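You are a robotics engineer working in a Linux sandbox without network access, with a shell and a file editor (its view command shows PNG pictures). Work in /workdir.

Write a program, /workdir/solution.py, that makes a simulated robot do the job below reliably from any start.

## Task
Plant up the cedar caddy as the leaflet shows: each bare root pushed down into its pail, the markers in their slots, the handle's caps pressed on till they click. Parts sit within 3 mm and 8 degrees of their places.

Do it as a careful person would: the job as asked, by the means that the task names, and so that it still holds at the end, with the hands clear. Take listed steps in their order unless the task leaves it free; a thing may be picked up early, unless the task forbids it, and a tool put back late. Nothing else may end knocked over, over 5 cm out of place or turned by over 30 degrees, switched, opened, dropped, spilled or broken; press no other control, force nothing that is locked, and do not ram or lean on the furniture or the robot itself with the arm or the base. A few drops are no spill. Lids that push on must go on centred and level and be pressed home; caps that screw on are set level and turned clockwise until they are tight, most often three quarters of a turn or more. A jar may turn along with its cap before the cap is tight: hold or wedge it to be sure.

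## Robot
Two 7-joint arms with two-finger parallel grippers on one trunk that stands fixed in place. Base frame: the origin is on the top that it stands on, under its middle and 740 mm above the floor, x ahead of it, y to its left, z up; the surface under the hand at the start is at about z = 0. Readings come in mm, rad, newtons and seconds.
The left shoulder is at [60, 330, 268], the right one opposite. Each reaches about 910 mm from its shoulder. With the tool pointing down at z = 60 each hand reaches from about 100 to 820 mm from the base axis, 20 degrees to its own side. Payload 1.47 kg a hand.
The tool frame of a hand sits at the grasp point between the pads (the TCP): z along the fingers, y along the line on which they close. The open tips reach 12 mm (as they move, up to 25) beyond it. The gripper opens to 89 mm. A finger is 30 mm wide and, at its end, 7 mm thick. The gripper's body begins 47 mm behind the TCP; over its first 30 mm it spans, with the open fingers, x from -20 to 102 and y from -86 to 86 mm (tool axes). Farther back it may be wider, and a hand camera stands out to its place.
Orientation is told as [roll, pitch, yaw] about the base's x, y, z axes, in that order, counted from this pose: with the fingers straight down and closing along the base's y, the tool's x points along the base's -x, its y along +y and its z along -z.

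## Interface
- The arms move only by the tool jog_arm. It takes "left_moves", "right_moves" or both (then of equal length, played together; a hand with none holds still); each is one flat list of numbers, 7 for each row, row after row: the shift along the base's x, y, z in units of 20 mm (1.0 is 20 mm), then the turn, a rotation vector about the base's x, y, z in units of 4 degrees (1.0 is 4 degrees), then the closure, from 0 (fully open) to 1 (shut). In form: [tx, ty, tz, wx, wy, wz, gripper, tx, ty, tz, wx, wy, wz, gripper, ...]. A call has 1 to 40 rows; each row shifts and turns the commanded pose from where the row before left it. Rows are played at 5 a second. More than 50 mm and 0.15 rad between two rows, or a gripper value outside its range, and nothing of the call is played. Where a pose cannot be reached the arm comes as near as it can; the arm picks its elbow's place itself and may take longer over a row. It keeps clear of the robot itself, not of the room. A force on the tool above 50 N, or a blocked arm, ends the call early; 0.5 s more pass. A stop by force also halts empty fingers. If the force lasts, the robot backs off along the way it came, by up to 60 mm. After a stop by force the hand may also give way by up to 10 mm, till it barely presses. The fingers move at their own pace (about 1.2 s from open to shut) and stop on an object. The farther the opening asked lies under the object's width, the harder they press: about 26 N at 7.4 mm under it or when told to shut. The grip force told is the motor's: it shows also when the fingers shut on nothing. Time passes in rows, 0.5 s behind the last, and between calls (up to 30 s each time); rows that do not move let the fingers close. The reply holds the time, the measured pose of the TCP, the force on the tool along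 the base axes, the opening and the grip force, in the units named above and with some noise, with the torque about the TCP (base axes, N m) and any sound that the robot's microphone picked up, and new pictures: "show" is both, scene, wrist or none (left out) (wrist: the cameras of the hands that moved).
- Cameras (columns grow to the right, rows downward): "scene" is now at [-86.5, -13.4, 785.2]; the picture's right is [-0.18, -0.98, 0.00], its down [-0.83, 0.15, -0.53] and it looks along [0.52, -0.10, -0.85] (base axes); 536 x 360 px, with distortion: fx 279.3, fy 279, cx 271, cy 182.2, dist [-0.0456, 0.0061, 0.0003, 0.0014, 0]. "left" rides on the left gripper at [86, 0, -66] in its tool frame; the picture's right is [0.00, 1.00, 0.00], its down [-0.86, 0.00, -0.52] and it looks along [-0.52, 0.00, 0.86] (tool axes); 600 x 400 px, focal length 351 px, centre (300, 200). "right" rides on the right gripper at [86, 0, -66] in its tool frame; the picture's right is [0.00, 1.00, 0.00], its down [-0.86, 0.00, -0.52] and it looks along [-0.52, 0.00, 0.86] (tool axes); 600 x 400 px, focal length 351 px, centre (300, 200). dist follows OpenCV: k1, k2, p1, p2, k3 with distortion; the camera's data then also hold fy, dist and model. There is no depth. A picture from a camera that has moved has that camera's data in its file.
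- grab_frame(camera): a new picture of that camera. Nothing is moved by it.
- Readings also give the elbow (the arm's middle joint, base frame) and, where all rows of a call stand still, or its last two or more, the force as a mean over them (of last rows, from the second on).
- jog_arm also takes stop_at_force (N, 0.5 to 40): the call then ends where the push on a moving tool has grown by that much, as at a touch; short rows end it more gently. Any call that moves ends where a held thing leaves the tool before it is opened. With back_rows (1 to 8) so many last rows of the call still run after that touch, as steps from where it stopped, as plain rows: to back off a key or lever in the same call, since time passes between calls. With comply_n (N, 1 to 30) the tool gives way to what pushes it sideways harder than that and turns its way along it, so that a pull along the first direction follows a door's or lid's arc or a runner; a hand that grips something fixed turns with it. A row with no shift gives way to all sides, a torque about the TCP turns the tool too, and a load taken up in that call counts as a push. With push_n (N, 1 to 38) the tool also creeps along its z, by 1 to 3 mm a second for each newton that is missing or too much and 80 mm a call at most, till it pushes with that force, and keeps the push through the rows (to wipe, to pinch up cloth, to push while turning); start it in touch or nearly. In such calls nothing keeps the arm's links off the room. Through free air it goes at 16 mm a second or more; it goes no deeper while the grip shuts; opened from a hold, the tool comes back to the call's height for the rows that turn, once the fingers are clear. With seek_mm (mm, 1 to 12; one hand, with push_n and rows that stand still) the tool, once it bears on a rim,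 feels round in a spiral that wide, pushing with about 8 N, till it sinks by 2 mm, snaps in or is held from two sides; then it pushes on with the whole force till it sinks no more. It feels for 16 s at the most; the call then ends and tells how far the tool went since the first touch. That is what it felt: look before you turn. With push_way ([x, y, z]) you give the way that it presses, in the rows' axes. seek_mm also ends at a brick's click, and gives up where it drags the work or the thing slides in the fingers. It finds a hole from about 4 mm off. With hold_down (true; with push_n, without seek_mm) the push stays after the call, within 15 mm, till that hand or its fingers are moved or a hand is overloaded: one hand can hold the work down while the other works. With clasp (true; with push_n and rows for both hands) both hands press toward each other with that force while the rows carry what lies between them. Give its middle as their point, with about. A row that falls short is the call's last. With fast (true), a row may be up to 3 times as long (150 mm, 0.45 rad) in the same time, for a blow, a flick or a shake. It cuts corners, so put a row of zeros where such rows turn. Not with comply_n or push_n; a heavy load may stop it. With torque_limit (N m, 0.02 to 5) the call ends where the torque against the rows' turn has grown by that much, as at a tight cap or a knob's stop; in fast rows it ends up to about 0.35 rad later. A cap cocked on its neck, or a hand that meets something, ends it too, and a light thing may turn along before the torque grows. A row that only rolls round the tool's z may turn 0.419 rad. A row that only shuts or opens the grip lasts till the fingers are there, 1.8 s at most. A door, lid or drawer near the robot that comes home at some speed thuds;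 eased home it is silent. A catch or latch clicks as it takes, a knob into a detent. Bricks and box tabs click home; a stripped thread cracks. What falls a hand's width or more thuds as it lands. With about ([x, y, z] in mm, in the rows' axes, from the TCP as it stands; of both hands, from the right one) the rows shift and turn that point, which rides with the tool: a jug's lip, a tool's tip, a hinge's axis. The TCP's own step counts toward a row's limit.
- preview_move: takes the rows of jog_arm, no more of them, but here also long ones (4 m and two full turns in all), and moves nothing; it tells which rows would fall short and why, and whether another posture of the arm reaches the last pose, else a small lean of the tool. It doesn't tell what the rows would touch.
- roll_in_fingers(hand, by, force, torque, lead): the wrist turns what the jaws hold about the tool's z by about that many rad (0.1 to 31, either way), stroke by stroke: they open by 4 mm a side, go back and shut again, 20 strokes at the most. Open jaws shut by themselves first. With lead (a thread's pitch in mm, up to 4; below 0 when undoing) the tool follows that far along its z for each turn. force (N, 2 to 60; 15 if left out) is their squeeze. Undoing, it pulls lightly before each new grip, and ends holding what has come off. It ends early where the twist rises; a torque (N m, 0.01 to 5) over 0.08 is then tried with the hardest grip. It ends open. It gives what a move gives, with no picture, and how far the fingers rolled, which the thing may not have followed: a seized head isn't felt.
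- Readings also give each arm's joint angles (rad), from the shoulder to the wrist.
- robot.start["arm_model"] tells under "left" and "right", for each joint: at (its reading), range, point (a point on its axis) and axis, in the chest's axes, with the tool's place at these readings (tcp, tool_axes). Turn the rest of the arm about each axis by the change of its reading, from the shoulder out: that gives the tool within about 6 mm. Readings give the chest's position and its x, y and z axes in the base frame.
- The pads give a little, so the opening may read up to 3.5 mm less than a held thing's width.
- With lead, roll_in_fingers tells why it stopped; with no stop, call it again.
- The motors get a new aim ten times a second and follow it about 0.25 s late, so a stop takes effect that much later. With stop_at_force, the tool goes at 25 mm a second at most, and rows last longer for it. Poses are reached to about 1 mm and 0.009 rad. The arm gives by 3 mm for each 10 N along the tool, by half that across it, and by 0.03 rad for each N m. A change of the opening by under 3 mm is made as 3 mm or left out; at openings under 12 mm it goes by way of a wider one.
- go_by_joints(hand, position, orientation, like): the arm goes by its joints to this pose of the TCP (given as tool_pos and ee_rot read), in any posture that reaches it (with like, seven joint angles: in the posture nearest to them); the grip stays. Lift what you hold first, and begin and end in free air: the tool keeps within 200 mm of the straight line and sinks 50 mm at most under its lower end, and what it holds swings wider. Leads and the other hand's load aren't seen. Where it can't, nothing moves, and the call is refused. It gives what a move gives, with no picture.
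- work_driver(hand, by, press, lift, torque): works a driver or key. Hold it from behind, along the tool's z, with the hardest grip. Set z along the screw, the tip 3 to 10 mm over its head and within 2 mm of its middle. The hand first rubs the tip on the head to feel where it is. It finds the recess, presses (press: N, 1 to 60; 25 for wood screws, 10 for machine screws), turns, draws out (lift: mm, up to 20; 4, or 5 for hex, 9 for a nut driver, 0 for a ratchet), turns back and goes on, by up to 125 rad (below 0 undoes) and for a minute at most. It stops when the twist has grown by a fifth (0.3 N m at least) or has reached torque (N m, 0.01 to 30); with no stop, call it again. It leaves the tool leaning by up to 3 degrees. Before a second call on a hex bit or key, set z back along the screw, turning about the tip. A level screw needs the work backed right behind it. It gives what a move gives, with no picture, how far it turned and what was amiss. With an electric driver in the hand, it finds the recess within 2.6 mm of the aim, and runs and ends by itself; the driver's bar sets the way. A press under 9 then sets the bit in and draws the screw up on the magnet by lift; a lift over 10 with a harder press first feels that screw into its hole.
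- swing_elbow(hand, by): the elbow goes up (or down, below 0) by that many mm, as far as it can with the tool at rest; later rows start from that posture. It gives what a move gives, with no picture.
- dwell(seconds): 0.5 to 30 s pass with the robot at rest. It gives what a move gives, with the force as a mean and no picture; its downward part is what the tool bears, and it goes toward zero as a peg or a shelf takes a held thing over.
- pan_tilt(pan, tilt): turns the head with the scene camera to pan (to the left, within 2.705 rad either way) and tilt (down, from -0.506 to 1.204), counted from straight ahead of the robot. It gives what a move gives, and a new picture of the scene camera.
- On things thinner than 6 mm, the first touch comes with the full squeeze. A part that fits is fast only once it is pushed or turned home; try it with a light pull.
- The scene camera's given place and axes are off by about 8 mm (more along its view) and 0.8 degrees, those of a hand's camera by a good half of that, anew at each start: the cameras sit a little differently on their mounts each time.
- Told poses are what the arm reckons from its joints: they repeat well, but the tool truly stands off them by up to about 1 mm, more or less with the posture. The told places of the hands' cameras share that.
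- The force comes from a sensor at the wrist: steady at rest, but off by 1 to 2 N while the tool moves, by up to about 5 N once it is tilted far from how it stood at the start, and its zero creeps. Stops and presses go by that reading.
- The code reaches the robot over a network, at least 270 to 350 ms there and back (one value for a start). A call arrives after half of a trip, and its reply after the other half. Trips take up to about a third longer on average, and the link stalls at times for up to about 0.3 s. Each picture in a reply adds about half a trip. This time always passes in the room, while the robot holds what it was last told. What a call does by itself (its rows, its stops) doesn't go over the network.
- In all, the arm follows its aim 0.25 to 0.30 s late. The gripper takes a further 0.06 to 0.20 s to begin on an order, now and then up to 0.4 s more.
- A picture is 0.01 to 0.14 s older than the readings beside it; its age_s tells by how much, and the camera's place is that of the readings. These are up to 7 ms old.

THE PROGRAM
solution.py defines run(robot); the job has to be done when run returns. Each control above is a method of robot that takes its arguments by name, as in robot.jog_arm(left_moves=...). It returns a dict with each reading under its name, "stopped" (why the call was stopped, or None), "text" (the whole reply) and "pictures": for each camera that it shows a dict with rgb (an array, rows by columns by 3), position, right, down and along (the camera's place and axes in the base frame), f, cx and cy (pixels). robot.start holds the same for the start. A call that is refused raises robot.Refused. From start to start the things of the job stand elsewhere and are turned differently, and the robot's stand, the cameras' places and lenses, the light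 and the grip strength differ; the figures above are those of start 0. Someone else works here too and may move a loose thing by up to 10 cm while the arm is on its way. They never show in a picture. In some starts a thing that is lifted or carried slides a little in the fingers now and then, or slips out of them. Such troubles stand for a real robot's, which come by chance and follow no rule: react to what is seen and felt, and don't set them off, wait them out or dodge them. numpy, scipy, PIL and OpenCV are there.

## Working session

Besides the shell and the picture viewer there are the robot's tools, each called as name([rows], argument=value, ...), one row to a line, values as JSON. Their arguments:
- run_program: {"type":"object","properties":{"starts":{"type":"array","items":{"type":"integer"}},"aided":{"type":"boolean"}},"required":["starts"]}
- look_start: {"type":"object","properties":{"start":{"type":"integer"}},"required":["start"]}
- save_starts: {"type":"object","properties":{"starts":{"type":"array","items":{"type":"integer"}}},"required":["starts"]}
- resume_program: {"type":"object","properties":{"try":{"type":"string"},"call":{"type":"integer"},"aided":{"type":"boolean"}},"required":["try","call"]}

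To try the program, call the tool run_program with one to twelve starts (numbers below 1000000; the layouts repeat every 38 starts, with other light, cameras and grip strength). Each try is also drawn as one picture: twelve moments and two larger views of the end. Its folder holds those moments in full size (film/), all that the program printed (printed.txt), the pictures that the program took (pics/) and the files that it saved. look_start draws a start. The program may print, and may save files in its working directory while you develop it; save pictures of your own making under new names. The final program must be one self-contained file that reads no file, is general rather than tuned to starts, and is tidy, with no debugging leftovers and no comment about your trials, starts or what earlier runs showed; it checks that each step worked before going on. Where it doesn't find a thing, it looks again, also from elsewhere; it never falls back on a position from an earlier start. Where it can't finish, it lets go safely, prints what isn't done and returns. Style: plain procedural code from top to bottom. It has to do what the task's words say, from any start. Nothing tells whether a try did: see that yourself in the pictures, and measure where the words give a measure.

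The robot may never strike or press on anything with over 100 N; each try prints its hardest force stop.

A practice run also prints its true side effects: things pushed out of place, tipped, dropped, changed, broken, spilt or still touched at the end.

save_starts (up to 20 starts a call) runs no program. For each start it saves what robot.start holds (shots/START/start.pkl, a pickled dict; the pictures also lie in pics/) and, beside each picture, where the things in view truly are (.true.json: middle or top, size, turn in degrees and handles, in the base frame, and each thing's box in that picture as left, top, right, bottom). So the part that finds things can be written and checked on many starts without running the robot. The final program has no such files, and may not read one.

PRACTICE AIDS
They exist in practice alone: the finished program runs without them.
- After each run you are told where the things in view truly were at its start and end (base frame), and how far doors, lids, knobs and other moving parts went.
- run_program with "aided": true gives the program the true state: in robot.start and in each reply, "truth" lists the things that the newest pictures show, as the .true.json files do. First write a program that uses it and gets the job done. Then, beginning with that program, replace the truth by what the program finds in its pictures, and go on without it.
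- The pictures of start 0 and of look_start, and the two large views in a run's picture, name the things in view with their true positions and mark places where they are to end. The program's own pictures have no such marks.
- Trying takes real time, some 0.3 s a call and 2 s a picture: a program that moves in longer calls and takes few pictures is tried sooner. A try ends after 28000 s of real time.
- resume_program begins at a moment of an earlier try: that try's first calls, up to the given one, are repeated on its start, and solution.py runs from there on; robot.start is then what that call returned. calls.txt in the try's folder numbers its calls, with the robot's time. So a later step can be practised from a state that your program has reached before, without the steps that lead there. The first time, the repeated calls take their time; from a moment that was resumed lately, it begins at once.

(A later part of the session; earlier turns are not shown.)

```bash
cd /workdir && cat src/e_fit.py src/f_plan.py
```

```text
# ---------------------------------------------------------------- fitting the parts' shapes

# A turned shape has a profile of (height, radius), a flat one a clockwise polygon (x, y; upright: x, z) and a thickness.
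# Circles are (x, height, radius, the side they are seen from).
PAIL = {"profile": [(-42.5, 0), (-42.5, 21.7), (7.5, 27.0), (7.5, 0)], "circles": [(0, 0, 4.6, 1)]}
CAP = {"profile": [(-11, 0), (-11, 11), (5, 11), (8, 9.6), (10, 6.5), (11, 0)], "circles": [(0, -11, 4.1, -1)]}
ROOT = {"profile": [(0, 0), (0, 2.6), (3, 3.2), (11, 3.1), (14, 2.4), (20, 2.4), (20.01, 6.2), (23, 5.7), (25, 4.6)], "circles": []}
PEG = {"profile": [(-27, 0), (-27, 4), (-1, 4), (0, 3.2), (0, 0)], "circles": [(0, 0, 3.2, 1)]}
MARKER = {"polygon": [(-20, 12), (20, 12), (20, -12), (6, -12), (6, -50), (-6, -50), (-6, -12), (-20, -12)], "thick": 3, "upright": True,
          "circles": []}
FINGERTIP = {"polygon": [(-15.5, 0), (15.5, 0), (15.5, -14), (-15.5, -14)], "thick": 7, "upright": True, "circles": []}
BAR = {"polygon": [(-312, 11), (12, 11), (12, -11), (-312, -11)], "thick": 14, "circles": [(x, 7, 4.5, 1) for x in (-300, 0)]}
BAR_ON_PEG = {"polygon": [(-70, 11), (12, 11), (12, -11), (-70, -11)], "thick": 14, "profile": [(7, 4), (18, 4), (19, 3.2), (19, 0)],
              "circles": [(0, 19, 3.2, 1)]}
CROWN = 37.2


def edges(pic):
    """How clearly an edge runs across each pixel, as xx, xy and yy parts: sharp, and spread out."""
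    if "edges" not in pic:
        smooth, mean = cv2.GaussianBlur(pic["rgb"], (0, 0), 0.7), cv2.GaussianBlur(pic["rgb"], (0, 0), 1.5) + 12
        mix = np.float32([[0.33, 1.5, 0], [0.33, -1.5, -1.5], [0.33, 0, 1.5]])
        dy, dx = [(slope / mean) @ mix for slope in np.gradient(smooth, axis=(0, 1))]
        parts = np.stack([(dx * dx).sum(2), (dx * dy).sum(2), (dy * dy).sum(2)], 2)
        parts *= (pic["free"] / (cv2.GaussianBlur(parts[..., 0] + parts[..., 2], (0, 0), 2.0) + 0.04 ** 2))[..., None]
        pic["edges"] = parts, cv2.GaussianBlur(parts, (0, 0), 1.8)
    return pic["edges"]


def outline(pic, shape, at, axes):
    """Short pieces of the shape's outline that this picture shows: their middles in its own axes, and their runs in pixels."""
    eye, around = (pic["at"] - at) @ axes, ring(1.0, count=40)
    lines = [(x, 0, z) + radius * around[np.arange(41) % 40] for x, z, radius, side in shape["circles"] if side * unit(eye - (x, 0, z))[2] > 0.15]
    corners, order = np.array(shape.get("polygon", []), float), [0, 2, 1] if "upright" in shape else [0, 1, 2]
    for a, b in zip(corners, np.roll(corners, -1, 0)):
        top = np.copysign(shape["thick"] / 2, eye[order[2]])
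        for z in (top, -top) if (a[1] - b[1], b[0] - a[0]) @ (eye[order[:2]] - a) > 0 else (top,):
            lines.append(np.linspace((*a, z), (*b, z), 2 + int(np.linalg.norm(b - a) / 3))[:, order])
    ends = [np.stack([line[:-1], line[1:]], 1) for line in lines]
    if "profile" in shape:
        corners = np.array(shape["profile"], float)
        profile = np.concatenate([np.linspace(a, b, 1 + int(abs(b[0] - a[0]) / 2.5), False) for a, b in zip(corners, corners[1:])] + [corners[-1:]])
        nodes = profile[:, :1, None] * UP + profile[:, 1:, None] * around
        beside = np.roll(nodes, -1, 1)
        front = (np.cross(beside[1:] - nodes[:-1], nodes[1:] - beside[:-1]) * (eye - nodes[1:])).sum(2) > 0
        ends += [np.stack([nodes[:-1], nodes[1:]], 2)[front != np.roll(front, 1, 1)], np.stack([nodes, beside], 2)[1:-1][front[1:] != front[:-1]]]
    ends = np.concatenate(ends)
    shown = visible(pic, at + ends.mean(1) @ axes.T) | (np.arange(len(ends)) == 0)
    return ends[shown].mean(1), np.diff(project(pic, at + ends[shown] @ axes.T), axis=1)[:, 0]


def match(pic, shape, at, axes, places, turned, spread=0):
    """For many poses near one pose: the outline's length that lies on edges, and its whole length in view."""
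    points, runs = outline(pic, shape, at, axes)
    pixels = project(pic, places[:, None] + points @ turned.transpose(0, 2, 1))
    xx, xy, yy = sample(edges(pic)[spread], pixels, cv2.BORDER_CONSTANT).transpose(2, 0, 1)
    across = xx * runs[:, 1] ** 2 - 2 * xy * runs[:, 0] * runs[:, 1] + yy * runs[:, 0] ** 2
    return np.sqrt(np.maximum(across, 0)).sum(1) / 1.4, np.linalg.norm(runs, axis=1).sum() + 5


def climb(score, start, spread, rounds=12, count=200):
    """A random search that narrows round its best tries; score(mean, tries, round) rates them all at once."""
    random, mean, cover = np.random.default_rng(1), np.array(start, float), np.diag(np.square(spread))
    for turn in range(rounds):
        tries = np.vstack([mean, random.multivariate_normal(mean, cover, count)])
        values = score(mean, tries, turn)
        best = tries[np.argsort(-values)[:count // 10]]
        cover = 0.3 * cover + 0.7 * (best - (mean + best.mean(0)) / 2).T @ (best - (mean + best.mean(0)) / 2) / len(best)
        mean = best.mean(0)
    return mean, values.max()


def tilted(axes, tilts):
    """These axes, turned about themselves by rotation vectors in degrees."""
    return axes @ rotation(np.radians(tilts))


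def fit_pose(pics, shape, at, axes, spread_mm, spread_deg, rounds=12, count=200):
    """Place and axes at which a shape's outline best lies on the edges of all pictures, and how well."""
    def score(mean, tries, turn):
        found = [match(pic, shape, mean[:3], tilted(axes, mean[3:]), tries[:, :3], tilted(axes, tries[:, 3:]), turn < 3) for pic in pics]
        return sum(on_edges for on_edges, _ in found) / sum(length for _, length in found)

    best, value = climb(score, [*at, 0, 0, 0], [*(spread_mm * np.ones(3)), *(spread_deg * np.ones(3))], rounds, count)
    return best[:3], tilted(axes, best[3:]), value


def fit_shape(pics, shape, at, axis, spread_mm, spread_deg, rounds=12, count=200):
    """The same for a turned shape, which has only one axis that matters."""
    at, axes, value = fit_pose(pics, shape, at, swing(UP, axis), spread_mm, np.array([spread_deg, spread_deg, 0]), rounds, count)
    return at, axes[:, 2], value


def direction(azimuth, tilt):
    azimuth, tilt = np.radians([azimuth, tilt])
    return np.array([np.cos(azimuth) * np.sin(tilt), np.sin(azimuth) * np.sin(tilt), np.cos(tilt)])


def nearest_blobs(pics, colour, at, least):
    """In each picture the patch of this colour that lies nearest to a place, and the middle that they agree on."""
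    seen = []
    for pic in pics:
        near = [blob for blob in blobs(pic, colour, at[2]) if blob["area"] > least and np.linalg.norm(blob["at"] - at) < 32]
        if near:
            seen.append((pic, max(near, key=lambda blob: blob["area"])))
    if len(seen) < 2:
        return seen, None
    middle, miss = triangulate([pic for pic, _ in seen], [blob["pixel"] for _, blob in seen])
    return seen, middle if miss < 7 else None


def pail_tint(pics, hole, axis):
    """The colour of those parts of the inner and outer wall that face a camera and are not overexposed."""
    outward, values = ring(1.0, swing(UP, axis)), []
    for pic in pics:
        facing_camera = outward @ unit(pic["at"] - hole)
        points = np.concatenate([(hole + 4 * axis + 25.6 * outward)[facing_camera < -0.2], hole + 7.5 * axis + 26.2 * outward,
                                 (hole - 6 * axis + 25.5 * outward)[facing_camera > 0.3]])
        pixels = project(pic, points)
        values += list(sample(tints(pic), pixels)[visible(pic, points)[:len(points)] & (sample(pic["rgb"], pixels)[:, :2].min(1) < 235)])
    return np.median(values, 0) if len(values) > 10 else np.zeros(2)


def fit_pail(pics, at):
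    """The mouth of the hole in the soil, the pail's axis and its colour."""
    fits = [fit_shape(pics, PAIL, at * (1, 1, 0) + z * UP, UP, 3, 7) for z in (43, 51)]
    if max(fit[2] for fit in fits) < 0.7:
        middle = at * (1, 1, 0) + (ground(at) + 24.5) * UP
        axes = [direction(azimuth, 84) for azimuth in range(0, 360, 30)]
        rough = sorted((fit_shape(pics, PAIL, middle + 17.5 * axis, axis, 4, 8, 7, 100) for axis in axes), key=lambda fit: -fit[2])
        fits += [fit_shape(pics, PAIL, hole, axis, 2, 5) for hole, axis, _ in rough[:3]]
    hole, axis, clear = fit_shape(pics, PAIL, *max(fits, key=lambda fit: fit[2])[:2], 1, 5)
    seen = pail_tint(pics, hole, axis)
    colour = min(PAIL_TINTS, key=lambda name: np.linalg.norm(seen - PAIL_TINTS[name]))
    return {"kind": "pail", "colour": colour, "at": hole, "axis": axis, "clear": clear} if clear > 0.55 else None


def fit_cap(pics, at):
    """The cap's middle and its axis, from the bore to the dome."""
    seen, middle = nearest_blobs(pics, "cap", at, 100)
    if middle is None:
        return None
    pics = [pic for pic, _ in seen]
    axes = [UP] + [direction(azimuth, tilt) for azimuth in range(0, 360, 30) for tilt in (35, 90, 125)] + [-UP]
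    rough = sorted((fit_shape(pics, CAP, middle, axis, 1, 5, 4, 60) for axis in axes), key=lambda fit: -fit[2])
    fits = [fit_shape(pics, CAP, place, axis, 1, 6) for place, axis, _ in rough[:4]] + [fit_shape(pics, CAP, middle, UP, 1.5, 0.01)]
    middle, axis, clear = max(fits, key=lambda fit: fit[2] + 0.03 * (fit[1][2] > 0.9999))
    return {"kind": "cap", "colour": "cap", "at": middle, "axis": axis, "clear": clear} if clear > 0.55 else None


def upright_axes(axis, across):
    """Axes with z along a part's axis and y as near as may be to a line across it."""
    x = unit(np.cross(across, axis))
    return np.array([x, np.cross(axis, x), axis]).T


def fit_marker(pics, at):
    """The middle of the head, the marker's axes, and its colour beside the print."""
    at, axes, clear = fit_pose(pics, MARKER, at, upright_axes(UP, caddy_axes()[:, 0]), 2, 2)
    face = at + np.array([(x, 0, z) for x in (-17, -13, 13, 17) for z in (0, 3, 6, 9)]) @ axes.T
    seen = np.median(np.concatenate([sample(tints(pic), project(pic, face)) for pic in pics]), 0)
    colour = min(MARKER_TINTS, key=lambda name: np.linalg.norm(seen - MARKER_TINTS[name]))
    DEBUG("left", " marker fit", caddy_local(at), axes[:, 2], clear, seen)
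    return {"kind": "marker", "colour": colour, "at": at, "axis": axes[:, 2], "axes": axes, "clear": clear} if clear > 0.5 else None


def masked(pic, colour):
    if colour not in pic:
        pic[colour] = cv2.GaussianBlur(coloured(pic, colour), (0, 0), 1.0)
    return pic[colour]


def rosette_match(pic, colour, middle, axes, middles, turned, spread):
    """Rates poses of a rosette: root and collar by their edges, the collar by its colour, the crown as a flat bowl."""
    def share(name, points):
        return sample(masked(pic, name), project(pic, middles[:, None] + points @ turned.transpose(0, 2, 1))).mean(1)

    on_edges, length = match(pic, ROOT, middle - CROWN * axes[:, 2], axes, middles - CROWN * turned[:, :, 2], turned, spread)
    hidden = share(colour, np.linspace(2 - CROWN, 16 - CROWN, 6)[:, None] * UP)
    inside = share(colour, np.concatenate([ring(14, count=12), ring(7, count=6) - 7 * UP, ring(5, count=4) + 4 * UP]))
    outside = share(colour, np.concatenate([ring(15, count=10) - 13 * UP, ring(14, count=10) + 11 * UP]))
    return on_edges / length * (1 - hidden) + 0.25 * share("collar", (22 - CROWN) * UP + ring(3.5, count=8)) + inside - outside


def fit_root(pics, colour, middle, axis, spread_mm, penalty, rounds=12, count=200):
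    """The middle of the crown and the axis from root to crown; penalty(middles, axes) keeps them within reason."""
    axes = swing(UP, axis)

    def score(mean, tries, turn):
        turned, now = tilted(axes, tries[:, 3:]), tilted(axes, mean[3:])
        values = [rosette_match(pic, colour, mean[:3], now, tries[:, :3], turned, turn < 3) for pic in pics]
        return np.mean(values, 0) - penalty(tries[:, :3], turned[:, :, 2])

    best, value = climb(score, [*middle, 0, 0, 0], [spread_mm] * 3 + [8, 8, 0], rounds, count)
    return best[:3], tilted(axes, best[3:])[:, 2], value


def fit_rosette(pics, at, colour):
    """The middle of the crown, the axis from the root to there, and points of the crown at its widest."""
    seen, centre = nearest_blobs(pics, colour, at, 200)
    if centre is None or not 5 < centre[2] < 95:
        return None

    def lying(middles, axes):
        tips = middles - CROWN * axes
        under = np.array([ground((tips + far * axes) * (1, 1, 0) + centre[2] * UP) for far in (0, 9)])
        afloat = tips[:, 2] - np.clip(tips[:, 2], under[0] + 1.5, under.max(0) + 4.5)
        return (np.linalg.norm(middles - centre - 1.5 * axes, axis=1) / 9) ** 2 + (afloat / 6) ** 2

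    middle, axis, clear, pics = centre, UP, 1.0, [pic for pic, _ in seen]
    if centre[2] - ground(centre) < 27:
        axes = [direction(azimuth, 69) for azimuth in range(0, 360, 20)]
        rough = sorted((fit_root(pics, colour, centre + 1.5 * axis, axis, 1.2, lying, 4, 80) for axis in axes), key=lambda fit: -fit[2])
        best = max((fit_root(pics, colour, *fit[:2], 1.2, lying) for fit in rough[:3]), key=lambda fit: fit[2])
        DEBUG("right", " lying?", best, np.linalg.norm(on_caddy(STAND_HOLES) + 17 * UP - centre, axis=1).min())
        if np.linalg.norm(on_caddy(STAND_HOLES) + 17 * UP - centre, axis=1).min() > 6 or best[2] > 1.2:
            middle, axis, clear = best
    tip = middle - CROWN * axis
    disc = np.concatenate([plane_grid(tip + h * axis, 27, 0.5, swing(UP, axis)).reshape(-1, 3) for h in (CROWN - 1, CROWN + 1, CROWN + 3)])
    disc = disc[np.linalg.norm(np.cross(disc - tip, axis), axis=1) < (27 if axis[2] > 0.9 else 23)]
    shares = [sample(blob["mask"].astype(np.float32), project(pic, disc[None]))[0] for pic, blob in seen]
    leaves = disc[np.min(shares, 0) > 0.5]
    if clear < 0.85 or len(leaves) < 500:
        return None
    return {"kind": "rosette", "colour": colour, "at": middle, "axis": axis, "clear": clear, "leaves": leaves}


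# ---------------------------------------------------------------- keeping the hand clear

# Fixed things in the caddy's frame: middle x, y, half length, half width, rounding, top.
BOARD = (0, 0, 165, 400, 0, MAT_Z - 4)
STAND = (10, -267.5, 85, 82.5, 0, 36)
FIXTURES = ([BOARD, STAND, (0, 0, 50, 158, 0, DECK_Z - 3), (110, 238.5, 12, 133.5, 0, 22)]
            + [column for side in (-1, 1) for column in (
                (0, 152 * side, 50, 6, 0, 48), (10, 150 * side, 14, 8, 0, 132), (10, 150 * side, 0, 0, 5, 159),
                (46, 154 * side, 13, 13, 0, 16), (-46, 154 * side, 13, 13, 0, 16), (-115, 90 * side, 20, 5, 0, 16))])


def box(x, y, z, step):
    """Points on the faces of a box, given by its three spans."""
    ticks = [np.linspace(a, b, 2 + int(abs(b - a) / step)) for a, b in (x, y, z)]
    points = np.stack(np.meshgrid(*ticks, indexing="ij"), -1).reshape(-1, 3)
    return points[np.any([np.isin(points[:, i], span) for i, span in enumerate((x, y, z))], 0)]


def hand_points(gap):
    """Points on the outside of the hand, in the tool's axes."""
    tip, half = tip_reach(gap), gap / 2
    knuckle = np.linspace([0, half + 13, tip - 41], [0, 52.4 + 0.38 * gap, -31 - 0.35 * gap], 7)
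    finger = np.concatenate([box((-16, 16), (half, half + 7), (tip - 42, tip), 8), box((-9, 9), (half + 7, half + 13), (tip - 42, tip - 8), 9)]
                            + [knuckle + (x, 0, -up) for x in (-14, 0, 14) for up in (0, 14)])
    bracket = np.linspace([76, 0, -80], [36, 0, -108], 6)
    return np.concatenate([finger, finger * (1, -1, 1), box((-22, 22), (-52, 52), (-60, -45), 11), box((-30, 30), (-52, 52), (-80, -62), 11),
                           box((-38, 38), (-52, 52), (-180, -85), 14), box((-57, -34), (-16, 16), (-117, -81), 8),
                           box((76, 108), (-14, 14), (-96, -60), 9), bracket + (0, 12, 0), bracket - (0, 12, 0)])


def grip_points(grip):
    shut = hand_points(grip["shut"])
    return np.concatenate([hand_points(grip["open"]), shut[shut[:, 2] > 10]])


def columns_of(thing):
    """A loose or placed part as upright columns: middle x, y, half length, half width, rounding, top, turn."""
    at, axis = thing["at"], thing["axis"]
    if thing["kind"] == "bar":
        way = thing["ends"][1] - thing["ends"][0]
        return [(*thing["ends"].mean(0)[:2], 162, 11, 0, thing["ends"][:, 2].max(), np.arctan2(way[1], way[0]))]
    if thing["kind"] == "marker":
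        return [(*at[:2], 2, 20, 0, at[2] + 12, state["caddy"][2])]
    rough = 0 if "clear" in thing else 4
    if thing["kind"] == "pail":
        return [(*(at + h * axis)[:2], 0, 0, radius + rough, (at + h * axis)[2] + radius * np.linalg.norm(axis[:2]), 0)
                for h, radius in ((7.5, 27.5), (-40, 22))]
    if thing["kind"] == "rosette":
        return [(*at[:2], 0, 0, 22 + rough, at[2] + 10 + 12 * np.linalg.norm(axis[:2]) + 2 * rough, 0), (*(at - 28 * axis)[:2], 0, 0, 10, 18, 0)]
    return [(*at[:2], 0, 0, 12 + rough, at[2] + 12 + rough, 0)]


def obstacles(near, without=None, within=190):
    """The columns round a place, but for those of one part."""
    columns = [(*on_caddy((x, y, 0))[:2], *rest, state["caddy"][2]) for x, y, *rest in FIXTURES]
    columns += [(*shoulder, 0, 0, radius, top, 0) for shoulder in SHOULDER.values() for radius, top in ((63, 15), (48, 400))]
    for thing in state["things"] + state["placed"]:
        if without is None or thing["kind"] != without["kind"] or np.linalg.norm(thing["at"] - without["at"]) > 20:
            columns += columns_of(thing)
    columns = np.array(columns, np.float32)
    return columns[distances(np.float32([[near[0], near[1], 0]]), columns)[0] < within]


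def distances(points, columns):
    x, y, half_x, half_y, rounding, top, turn = columns.T
    dx, dy = points[:, :1] - x, points[:, 1:2] - y
    u, v = np.abs(dx * np.cos(turn) + dy * np.sin(turn)) - half_x, np.abs(dy * np.cos(turn) - dx * np.sin(turn)) - half_y
    aside, above = np.hypot(np.maximum(u, 0), np.maximum(v, 0)) + np.minimum(np.maximum(u, v), 0) - rounding, points[:, 2:] - top
    return np.hypot(np.maximum(aside, 0), np.maximum(above, 0)) + np.minimum(np.maximum(aside, above), 0)


def clearance(points, columns):
    """The least distance to the columns, the table and the leaflet; the surfaces that parts rest on count as 4 mm lower."""
    x, y, z = caddy_local(points).T
    leaflet = np.max([0.584 * z - 0.812 * (x - 173), np.abs(y) - 214, z - 272], 0)
    low = points[z < max(190, z.min() + 1)].astype(np.float32)
    return float(min(distances(low, columns).min(), z.min() + 4, leaflet.min()))


def tool_poses(hand, grip, at, axis, columns, turns=range(0, 360, 10), way=None, closing=None):
    """The poses at which a grip has its part at this place and axis, with their costs, the best first.

    A grip gives the part's point and axis in the tool's axes, and the openings before and after closing.
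    Turns about the axis count from the given line of closing, or else from the pose that leans least.
    """
    base = swing(FINGERS_DOWN @ grip["axis"], axis) @ FINGERS_DOWN
    now, wanted = np.cross(axis, (base[:, 2], -UP) if closing is None else (base[:, 1], closing))
    if min(np.linalg.norm(now), np.linalg.norm(wanted)) > 0.02:
        base = rotation(np.arctan2(np.cross(now, wanted) @ axis, now @ wanted) * axis) @ base
    points = grip_points(grip)
    options = []
    for turn in turns:
        R = rotation(np.radians(turn) * axis) @ base
        p = at - R @ grip["point"]
        wrist, slant = np.degrees(polar(hand, p, R)[3]), angle(R[:, 2], -UP)
        if 12 < wrist < 348 and slant < 56:
            back = -R[:, 2] if way is None else way
            room = clearance(p + points @ R.T, columns)
            if room > 1.5:
                room = min(room, *(clearance(p + far * back + points @ R.T, columns) for far in (20, 45)))
            reach = np.linalg.norm((p - 150 * R[:, 2])[:2] - SHOULDER[hand])
            cost = 40 / max(min(room, 14), 0.1) + slant / 20 + (abs(wrist - 180) / 130) ** 2 + max(240 - reach, reach - 720, 0) / 15
            if room > 1.5:
                options.append({"p": p, "R": R, "room": room, "cost": cost + grip["cost"], "grip": grip, "back": back})
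    return sorted(options, key=lambda option: option["cost"])


def first_reachable(hand, options, tries=12, alike=1000):
    """The cheapest of the options that the arm can go to; those like a failed one are passed over."""
    failed = []
    for option in sorted(options, key=lambda option: option["cost"]):
        p, R = option["p"], option["R"]
        if len(failed) < tries and all(np.linalg.norm(rotvec(R @ Q.T)) > 0.3 or np.linalg.norm(p - q) > alike for q, Q in failed):
            if reachable(hand, [(p + 60 * option["back"], R), (p, R)]):
                return option
            failed.append((p, R))
    return None


def leaning_grip(lean, depth, shut, wide, beyond=0.0, across=0.0, cost=0.0):
    """The pads meet the part at this depth behind the tips and this far across them; its point lies beyond, on its axis."""
    axis = rotation([0, np.radians(lean), 0]) @ -UP
    return {"axis": axis, "point": np.array([across, 0, tip_reach(shut) - depth]) - beyond * axis, "shut": shut, "open": wide,
            "lean": lean, "cost": cost}


def paired(picks, places):
    """The ways to take a part, each with the cost of the best way to put it down in that grip."""
    return [dict(pick, cost=pick["cost"] + places[0]["cost"]) for pick in picks] if places else []
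```

```bash
cd /workdir && cat src/g_look.py src/g_with.py
```

```text
# ---------------------------------------------------------------- looking round

class GiveUp(Exception):
    pass


def survey_places(hand, again):
    """Camera places (x, y, z, yaw, pitch) from which a hand sees its half of the table."""
    side = 1 if hand == "left" else -1
    x, y, _ = state["caddy"]
    if again:
        return [(x + 150, y + 400 * side, 360, 180 + 20 * side, 20), (x + 170, y + 150 * side, 380, 180, 28),
                (x - 20, y + 440 * side, 360, 180, 20), (330, 480 * side, 380, 180 + 25 * side, 0), (310, 200 * side, 370, 180 - 30 * side, 5),
                (280, -30 * side, 370, 180, 5)]
    return [(x + 90, y + 370 * side, 400, 180, 25), (x + 120, y + 170 * side, 400, 180, 25),
            (400, 420 * side, 390, 180, 0), (330, 90 * side, 390, 180 - 25 * side, 10)]


def note_things(pics):
    """Lists the loose parts that the pictures show; of each kind only as many as are still wanted, the surest."""
    def wanted(kind, count):
        return count - sum(thing["kind"] == kind for thing in state["placed"])

    state["things"] = [thing for thing in state["things"] if thing["kind"] == "marker"]
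    sightings = {kind: lambda pic, sight=sight: [seen for seen in sight(pic) if not ruled_out(seen)]
                 for kind, sight in SIGHT.items()}
    state["things"] += gather(pics, sightings["pail"])[:wanted("pail", 4)]
    rosettes = gather(pics, sightings["rosette"])
    for colour in ROSETTES:
        if not any(thing["colour"] == colour and thing["kind"] == "rosette" for thing in state["placed"]):
            state["things"] += [thing for thing in rosettes if thing["colour"] == colour][:1]
    state["things"] += gather(pics, sightings["cap"])[:wanted("cap", 2)]
    bar = sight_bar(pics) if wanted("bar", 1) else None
    state["things"] += [bar] if bar else []


def ruled_out(seen):
    return any(seen["kind"] == kind and np.linalg.norm(seen["at"][:2] - at[:2]) < 20 for kind, at in state["not_there"])


def survey(again=False):
    pics = []
    for hand in sorted(HANDS, key=lambda hand: abs(pose(hand)[0][1])):
        park(other(hand))
        pics += [view_from(hand, place, yaw, pitch) for *place, yaw, pitch in survey_places(hand, again)]
    state["views"] = pics + (state["views"] if again else [])
    note_things(state["views"])


def find_caddy():
    """Finds the caddy, fits both hand cameras' mountings on it, and lists the parts round it."""
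    park("left")
    for place in ((400, -60, 480), (430, -220, 470), (430, 120, 470), (520, -60, 480)):
        state["caddy"] = search_caddy(view_from("right", place, 200, 25))
        if state["caddy"] is not None:
            break
    else:
        raise GiveUp("the caddy was not found")
    state["views"] = []
    for hand in ("right", "left"):
        park(other(hand))
        pics, middle = [], on_caddy((0, 0, DECK_Z))
        bearing = np.degrees(polar(hand, middle, FINGERS_DOWN)[0])
        for wrist, pitch, height, along, across in ((180, 22, 360, 0.15, 0), (270, 22, 270, 0.15, 0), (320, 10, 290, 0.35, 0.1),
                                                    (90, 22, 270, 0.15, 0), (40, 10, 290, 0.35, -0.1)):
            place = middle + height * (UP + facing(bearing + wrist)[:, :2] @ (along, across))
            pics.append(view_from(hand, place, bearing + wrist, pitch))
        pics += [view_from(hand, middle + (40, aside, 270), 180, 22) for aside in (110, -110)]
        if not calibrate(hand, pics):
            raise GiveUp("the caddy's holes and slots could not be measured")
        learn_grey(hand, pics)
        state["views"] += pics[:1] + pics[-2:] + [view_from(hand, place, yaw, pitch) for *place, yaw, pitch in survey_places(hand, False)]


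def close_view(hand, target, further, aside):
    """A picture of a place from the far side, from where the hand stays off the robot's own body."""
    y = target[1] + 290 * aside
    least = max([x + np.sqrt(max(radius ** 2 - (y - middle) ** 2, 0)) for x, middle, radius in ((60, 330, 225), (60, -330, 225), (0, 0, 185))])
    x = max(target[0] + 15, least + 80) + further
    return view_from(hand, (x, y, 305), 180, np.clip(26 - np.degrees(np.arctan2(x - target[0], 290)), -8, 18))


def look_closely(hand, thing):
    """Measures a loose part from three sides; follows it if it has been moved. None if it is not there."""
    at, kind = thing["at"], thing["kind"]
    for _ in range(3):
        places = ((110, 0.35), (150, 0), (110, -0.35)) if kind == "marker" else ((0, 0.4), (100, 0), (0, -0.4))
        pics = [close_view(hand, at, further, aside) for further, aside in places]
        seen = [found for found in gather(pics, SIGHT[kind]) if np.linalg.norm(found["at"] - at) < 130 and found["weight"] > 0.4
                and found["colour"] in (None, thing["colour"]) and not is_another(found, thing)]
        for found in sorted(seen, key=lambda found: np.linalg.norm(found["at"] - at))[:3]:
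            fit = FIT[kind](pics, found)
            if fit:
                break
        else:
            return None
        thing.update(fit)
        if np.linalg.norm(fit["at"][:2] - at[:2]) < 45:
            add_neighbours(pics, thing)
            return thing
        at = fit["at"]
    return None


def is_another(seen, thing):
    return any(known is not thing and known["kind"] == seen["kind"] and np.linalg.norm(known["at"][:2] - seen["at"][:2]) < 20
               for known in state["things"])


def add_neighbours(pics, thing, within=110):
    """Measures the listed parts that stand near this one, so that the hand can pass them closely."""
    for near in state["things"]:
        if near is not thing and near["kind"] in ("pail", "rosette", "cap") and np.linalg.norm(near["at"] - thing["at"]) < within:
            fit = FIT[near["kind"]](pics, near)
            if fit and np.linalg.norm(fit["at"][:2] - near["at"][:2]) < 20:
                near.update(fit)


def next_thing(kind, colour=None):
    """A loose part of this kind from the list; where there is none, the table is looked over again."""
    for again in (False, True, None):
        for thing in state["things"]:
            if thing["kind"] == kind and colour in (None, thing["colour"]):
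                return thing
        if again is not None:
            survey(again)
    raise GiveUp(f"a {colour + ' ' if colour else ''}{kind} was not found")


def forget(thing, missed=False):
    """Takes a part off the list; a place where one was only thought to be is not tried again."""
    state["things"] = [known for known in state["things"] if known is not thing]
    if missed and "clear" not in thing:
        state["not_there"].append((thing["kind"], thing["at"]))


def choose_grip(thing, plan):
    """Measures a part and plans its grip, with the nearer hand if that can take it. No grip if the part is not there."""
    distance = {hand: np.linalg.norm(thing["at"][:2] - SHOULDER[hand]) for hand in HANDS}
    first = {"pail": "left", "marker": "left", "rosette": "right"}.get(thing["kind"])
    for hand in sorted(HANDS, key=lambda hand: distance[hand] - 250 * (hand == first)):
        park(other(hand))
        if not (measure_bar if thing["kind"] == "bar" else look_closely)(hand, thing):
            forget(thing, True)
            DEBUG(hand, "not there", thing["kind"], thing["at"])
            return hand, None
        pick = plan(hand, thing)
        DEBUG(hand, thing["kind"], thing["colour"], thing["at"], thing["axis"], thing["clear"],
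              pick and (pick["room"], pick["cost"], pick["grip"]["lean"], pick["grip"]["shut"], pick["grip"]["open"]))
        if pick:
            state["grips"][hand] = pick["grip"]
            return hand, pick
    raise GiveUp(f"there is no room to take the {thing['colour']} {thing['kind']}")


def still_there(hand, thing):
    """A last look before the fingers go down."""
    pic = take_picture(hand)
    if thing["kind"] == "rosette":
        leaves = thing["leaves"][::7]
        DEBUG(hand, "there", sample(masked(pic, thing["colour"]), project(pic, leaves))[visible(pic, leaves)].mean())
        return (sample(masked(pic, thing["colour"]), project(pic, leaves)) > 0.4).sum() >= 0.7 * visible(pic, leaves).sum()
    shape = {"pail": PAIL, "cap": CAP, "bar": BAR, "marker": MARKER}[thing["kind"]]
    place, _, clear = fit_pose([pic], shape, thing["at"], thing["axes"] if "axes" in thing else swing(UP, thing["axis"]), 1, 0.2, 6, 80)
    DEBUG(hand, "there", clear, place - thing["at"])
    return clear > 0.4 and np.linalg.norm(np.cross(place - thing["at"], unit(place - pic["at"]))) < 3.5


def reach_for(hand, option, thing, limit=6):
    """Brings the open fingers round a part; False if it has been moved or something is in the way."""
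    p, R, back = option["p"], option["R"], option["back"]
    set_gap(hand, option["grip"]["open"], still=0)
    if not travel(hand, p + 62 * back, R) or not play(hand, [(p + 50 * back, R), (p + 45 * back, R)], still=2):
        return False
    error = p + 45 * back - pose(hand)[0]
    if still_there(hand, thing) and lower(hand, p + error, R, limit):
        return True
    DEBUG(hand, "not reached", pose(hand)[0] - p)
    play(hand, [(p + 62 * back, R)])
    return False


SIGHT = {"pail": sight_pails, "rosette": sight_rosettes, "cap": sight_caps, "marker": sight_markers}
FIT = {"pail": lambda pics, seen: fit_pail(pics, seen["at"]), "cap": lambda pics, seen: fit_cap(pics, seen["at"]),
       "rosette": lambda pics, seen: fit_rosette(pics, seen["at"], seen["colour"]), "marker": lambda pics, seen: fit_marker(pics, seen["at"])}


def look_round():
    find_caddy()
    state["things"] = [{"kind": "marker", "colour": None, "at": on_caddy(place), "axis": UP} for place in RACK_PLACES]
    note_things(state["views"])
    DEBUG("left", state["caddy"], [(t["kind"][:3], t["colour"], t["at"][:2].round(), t.get("weight", 0)) for t in state["things"][4:]])


# ---------------------------------------------------------------- with a part in the hand

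def holding(hand, least):
    return reading(hand, "finger_gap") > least and reading(hand, "finger_force") > 1.0


def in_tool(pic, hand):
    """The picture with its camera placed in a hand's tool axes, for measuring what that hand holds."""
    p, R = pose(hand)
    return dict(pic, at=(pic["at"] - p) @ R, axes=R.T @ pic["axes"])


def silhouette(pic, empty):
    """White where a picture differs from one of the same view with nothing in it."""
    change = np.log(cv2.GaussianBlur(pic["rgb"], (0, 0), 0.6) + 10) - np.log(cv2.GaussianBlur(empty["rgb"], (0, 0), 0.6) + 10)
    change = np.linalg.norm(change - np.median(change[::5, ::5], (0, 1)), axis=2, keepdims=True)
    return dict(pic, rgb=np.repeat(100 + 100 * np.tanh(np.maximum(change - 0.06, 0) / 0.7), 3, 2).astype(np.float32))


def show_held(hand):
    """Silhouettes of the held part from three sides, taken by the other hand's camera and set right on the fingertips."""
    viewer, side = other(hand), 1 if hand == "right" else -1
    station, looking = np.array([330.0, -90.0 * side, 330.0]), facing(-90 * side, -50)
    yaws = [180 - 55 * side, 180 + 5 * side, 180 + 65 * side]
    if not travel(hand, station + 80 * UP, facing(yaws[0])):
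        return []
    travel(viewer, station + (0, 200 * side, -36) - looking @ CAMERA_AT, looking, height=330, still=2)
    empty, pics, turns = take_picture(viewer), [], []
    for yaw in yaws:
        travel(hand, station, facing(yaw), still=2)
        pics.append(silhouette(in_tool(take_picture(viewer), hand), empty))
        turns.append(pose(hand)[1])
    park(viewer)
    gap = reading(hand, "finger_gap")
    tips = np.array([[0, y * (gap / 2 + 3.5), tip_reach(gap)] for y in (-1, 1)])

    def score(mean, tries, turn):
        return sum(match(pic, FINGERTIP, tip + mean @ R, np.eye(3), tip + tries @ R, np.eye(3)[None], turn < 3)[0]
                   for pic, R in zip(pics, turns) for tip in tips) * (1 - (np.linalg.norm(tries, axis=1) / 25) ** 2)

    offset = climb(score, np.zeros(3), (2, 1, 2))[0]
    DEBUG(hand, " arms' offset", offset)
    return [dict(pic, at=pic["at"] - offset @ R) for pic, R in zip(pics, turns)]


def measure_held(hand, grip, shape, below=0.0):
    """The grip as it really is, or None; the shape's origin lies so far below the grip's point."""
    pics, fits = show_held(hand), []
    if not pics or not holding(hand, grip["shut"] / 3):
        return None
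    for pivot in (0, 12, -12, 26, -26):
        axis = rotation([0, np.radians(pivot), 0]) @ grip["axis"]
        fits.append(fit_pose(pics, shape, grip["point"] - below * axis, upright_axes(axis, (0, 1, 0)), 2.5, np.array([5, 5, 0]), 10, 150))
    origin, axes, clear = fit_pose(pics, shape, *max(fits, key=lambda fit: fit[2])[:2], 0.8, np.array([3, 3, 0]))
    DEBUG(hand, "held", origin + below * axes[:, 2], axes[:, 2], "was", grip["point"], grip["axis"], [fit[2] for fit in fits], clear)
    return dict(grip, point=origin + below * axes[:, 2], axis=axes[:, 2]) if clear > 0.3 else None


def in_sight(p, R, target, columns):
    """Whether the camera of a hand at this pose sees a target."""
    x, y, z = way = unit((target - p) @ R - CAMERA_AT)
    eye, depth = p + R @ CAMERA_AT, way @ CAMERA_ALONG
    line = target + np.arange(25, np.linalg.norm(eye - target), 6)[:, None] * unit(eye - target)
    return abs(y) < 0.7 * depth and abs(x * CAMERA_ALONG[2] - z * CAMERA_ALONG[0]) < 0.48 * depth and distances(line, columns).min() > 5


def side_views(hand, p, R, grip, target):
    """Three pictures of a target under the held part, from beside a pose and with the hand turned as there."""
    aside, behind = unit(R[:, 1] * (1, 1, 0)), unit(R[:, 0] * (1, 1, 0))
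    points, columns = hand_points(grip["shut"]) @ R.T, obstacles(target)
    for up in (45, 60, 80, 105):
        middle = p + up * UP + (up - 40) * behind * (R[2, 0] < -0.3)
        free = {far: clearance(middle + far * aside + points, columns) > 8 for far in range(-60, 61, 10)}
        usable = [far for far in free if all(free[on] for on in free if 0 <= on * np.sign(far) <= abs(far))
                  and in_sight(middle + far * aside, R, target, columns)]
        if len(usable) >= 5:
            break
    usable, pics = sorted(sorted(usable or [-20, 0, 20], key=abs)[:9]), []
    travel(hand, middle, R, still=0)
    for far in (usable[0], usable[-1], usable[len(usable) // 2]):
        play(hand, [(middle + far * aside, R)], step=25, still=2)
        pics.append(dict(take_picture(hand), tool=pose(hand)))
    play(hand, [(middle, R), (p + up * UP, R)], step=25)
    DEBUG(hand, " side views", up, usable[0], usable[-1])
    return pics


def seek(hand, seat_z, inside, push):
    """Comes down on an opening and feels its way in; gives how far above its seat the hand has stayed."""
    p, R = state["aim"][hand]
    lower(hand, p * (1, 1, 0) + (seat_z - 2) * UP, R, 3)
    DEBUG(hand, " touch", pose(hand)[0][2] - seat_z)
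    if pose(hand)[0][2] > seat_z + inside:
        play(hand, [], still=4, push_n=push, seek_mm=4, push_way=[0.0, 0.0, -1.0])
        DEBUG(hand, " sought", pose(hand)[0][2] - seat_z)
    else:
        push_down(hand, seat_z - 3, push, 1.0)
    return pose(hand)[0][2] - seat_z


def let_go(hand, gap, way=UP):
    set_gap(hand, gap, still=5)
    state["grips"].pop(hand, None)
    state["aim"][hand] = pose(hand)
    play(hand, [(pose(hand)[0] + far * way, pose(hand)[1]) for far in (5, 12, 25, 55)], step=15)


def free_spots(count):
    """Places on the board that lie well clear of everything, the best first."""
    spots = on_caddy([(x, y, MAT_Z) for x in range(-130, 131, 10) for y in range(-360, 361, 10)])
    room = distances(spots + 5 * UP, obstacles(spots[0], within=2000)[1:]).min(1)
    cost = np.linalg.norm(spots - (330, 0, 0), axis=1) / 25 - np.minimum(room, 75)
    chosen = []
    for spot in spots[np.argsort(cost)]:
        if len(chosen) < count and all(np.linalg.norm(spot - known) > 70 for known in chosen):
            chosen.append(spot)
    return chosen


def put_down(hand, grip, height, tilt=0.0):
    """Sets the held part on a free spot, its axis at this tilt and the grip's point so high; gives the place, or None."""
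    axes = [direction(azimuth, tilt) for azimuth in range(0, 360, 30 if tilt else 360)]
    for spot in free_spots(5):
        options = [dict(option, cost=option["cost"] + 1.5 * drop) for drop in (0, 3, 6, 9) for axis in axes for option in tool_poses(
            hand, grip, spot + (height + drop) * UP, axis, obstacles(spot), range(0, 360, 30) if tilt == 0 else (0,), UP)]
        place = first_reachable(hand, options, 4)
        if place and travel(hand, place["p"] + 30 * UP, place["R"]):
            lower(hand, place["p"], place["R"], 2.5)
            let_go(hand, reading(hand, "finger_gap") + 16)
            DEBUG(hand, "put down", spot, place["room"], place["cost"])
            return spot + height * UP
    return None


def set_aside(hand, grip, thing, height, tilt=0.0):
    """Puts the held part down, so that it can be taken anew."""
    forget(thing)
    at = put_down(hand, grip, height, tilt)
    if at is None:
        raise GiveUp(f"there is no room to put the {thing['colour']} {thing['kind']} down")
    state["things"].insert(0, dict(thing, at=at, axis=UP))


def press_on(hand, top, without, sink, most, step):
    """Presses a part down with the shut fingertips; gives the height of its top under that force."""
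    options = [option for lean in (0, 12, -12) for option in
               tool_poses(hand, leaning_grip(lean, 0, 0, 0, cost=abs(lean) / 3), top, UP, obstacles(top, without), way=UP)]
    option = first_reachable(hand, options)
    if not option:
        raise GiveUp("there is no room to press a part home")
    p, R = option["p"], option["R"]
    set_gap(hand, 0)
    travel(hand, p + (sink + 25) * UP, R)
    settle(hand, p + (sink + 6) * UP, R, tolerance=0.8)
    lower(hand, state["aim"][hand][0] - (sink + 3) * UP, R, 2.5)
    shift(hand, 2 * UP)
    load = push_down(hand, p[2] - 4, most, step)
    height = top[2] + pose(hand)[0][2] - p[2]
    DEBUG(hand, "pressed", height - top[2], load, option["room"], state["heard"][-30:])
    shift(hand, 40 * UP, step=10)
    return height
```

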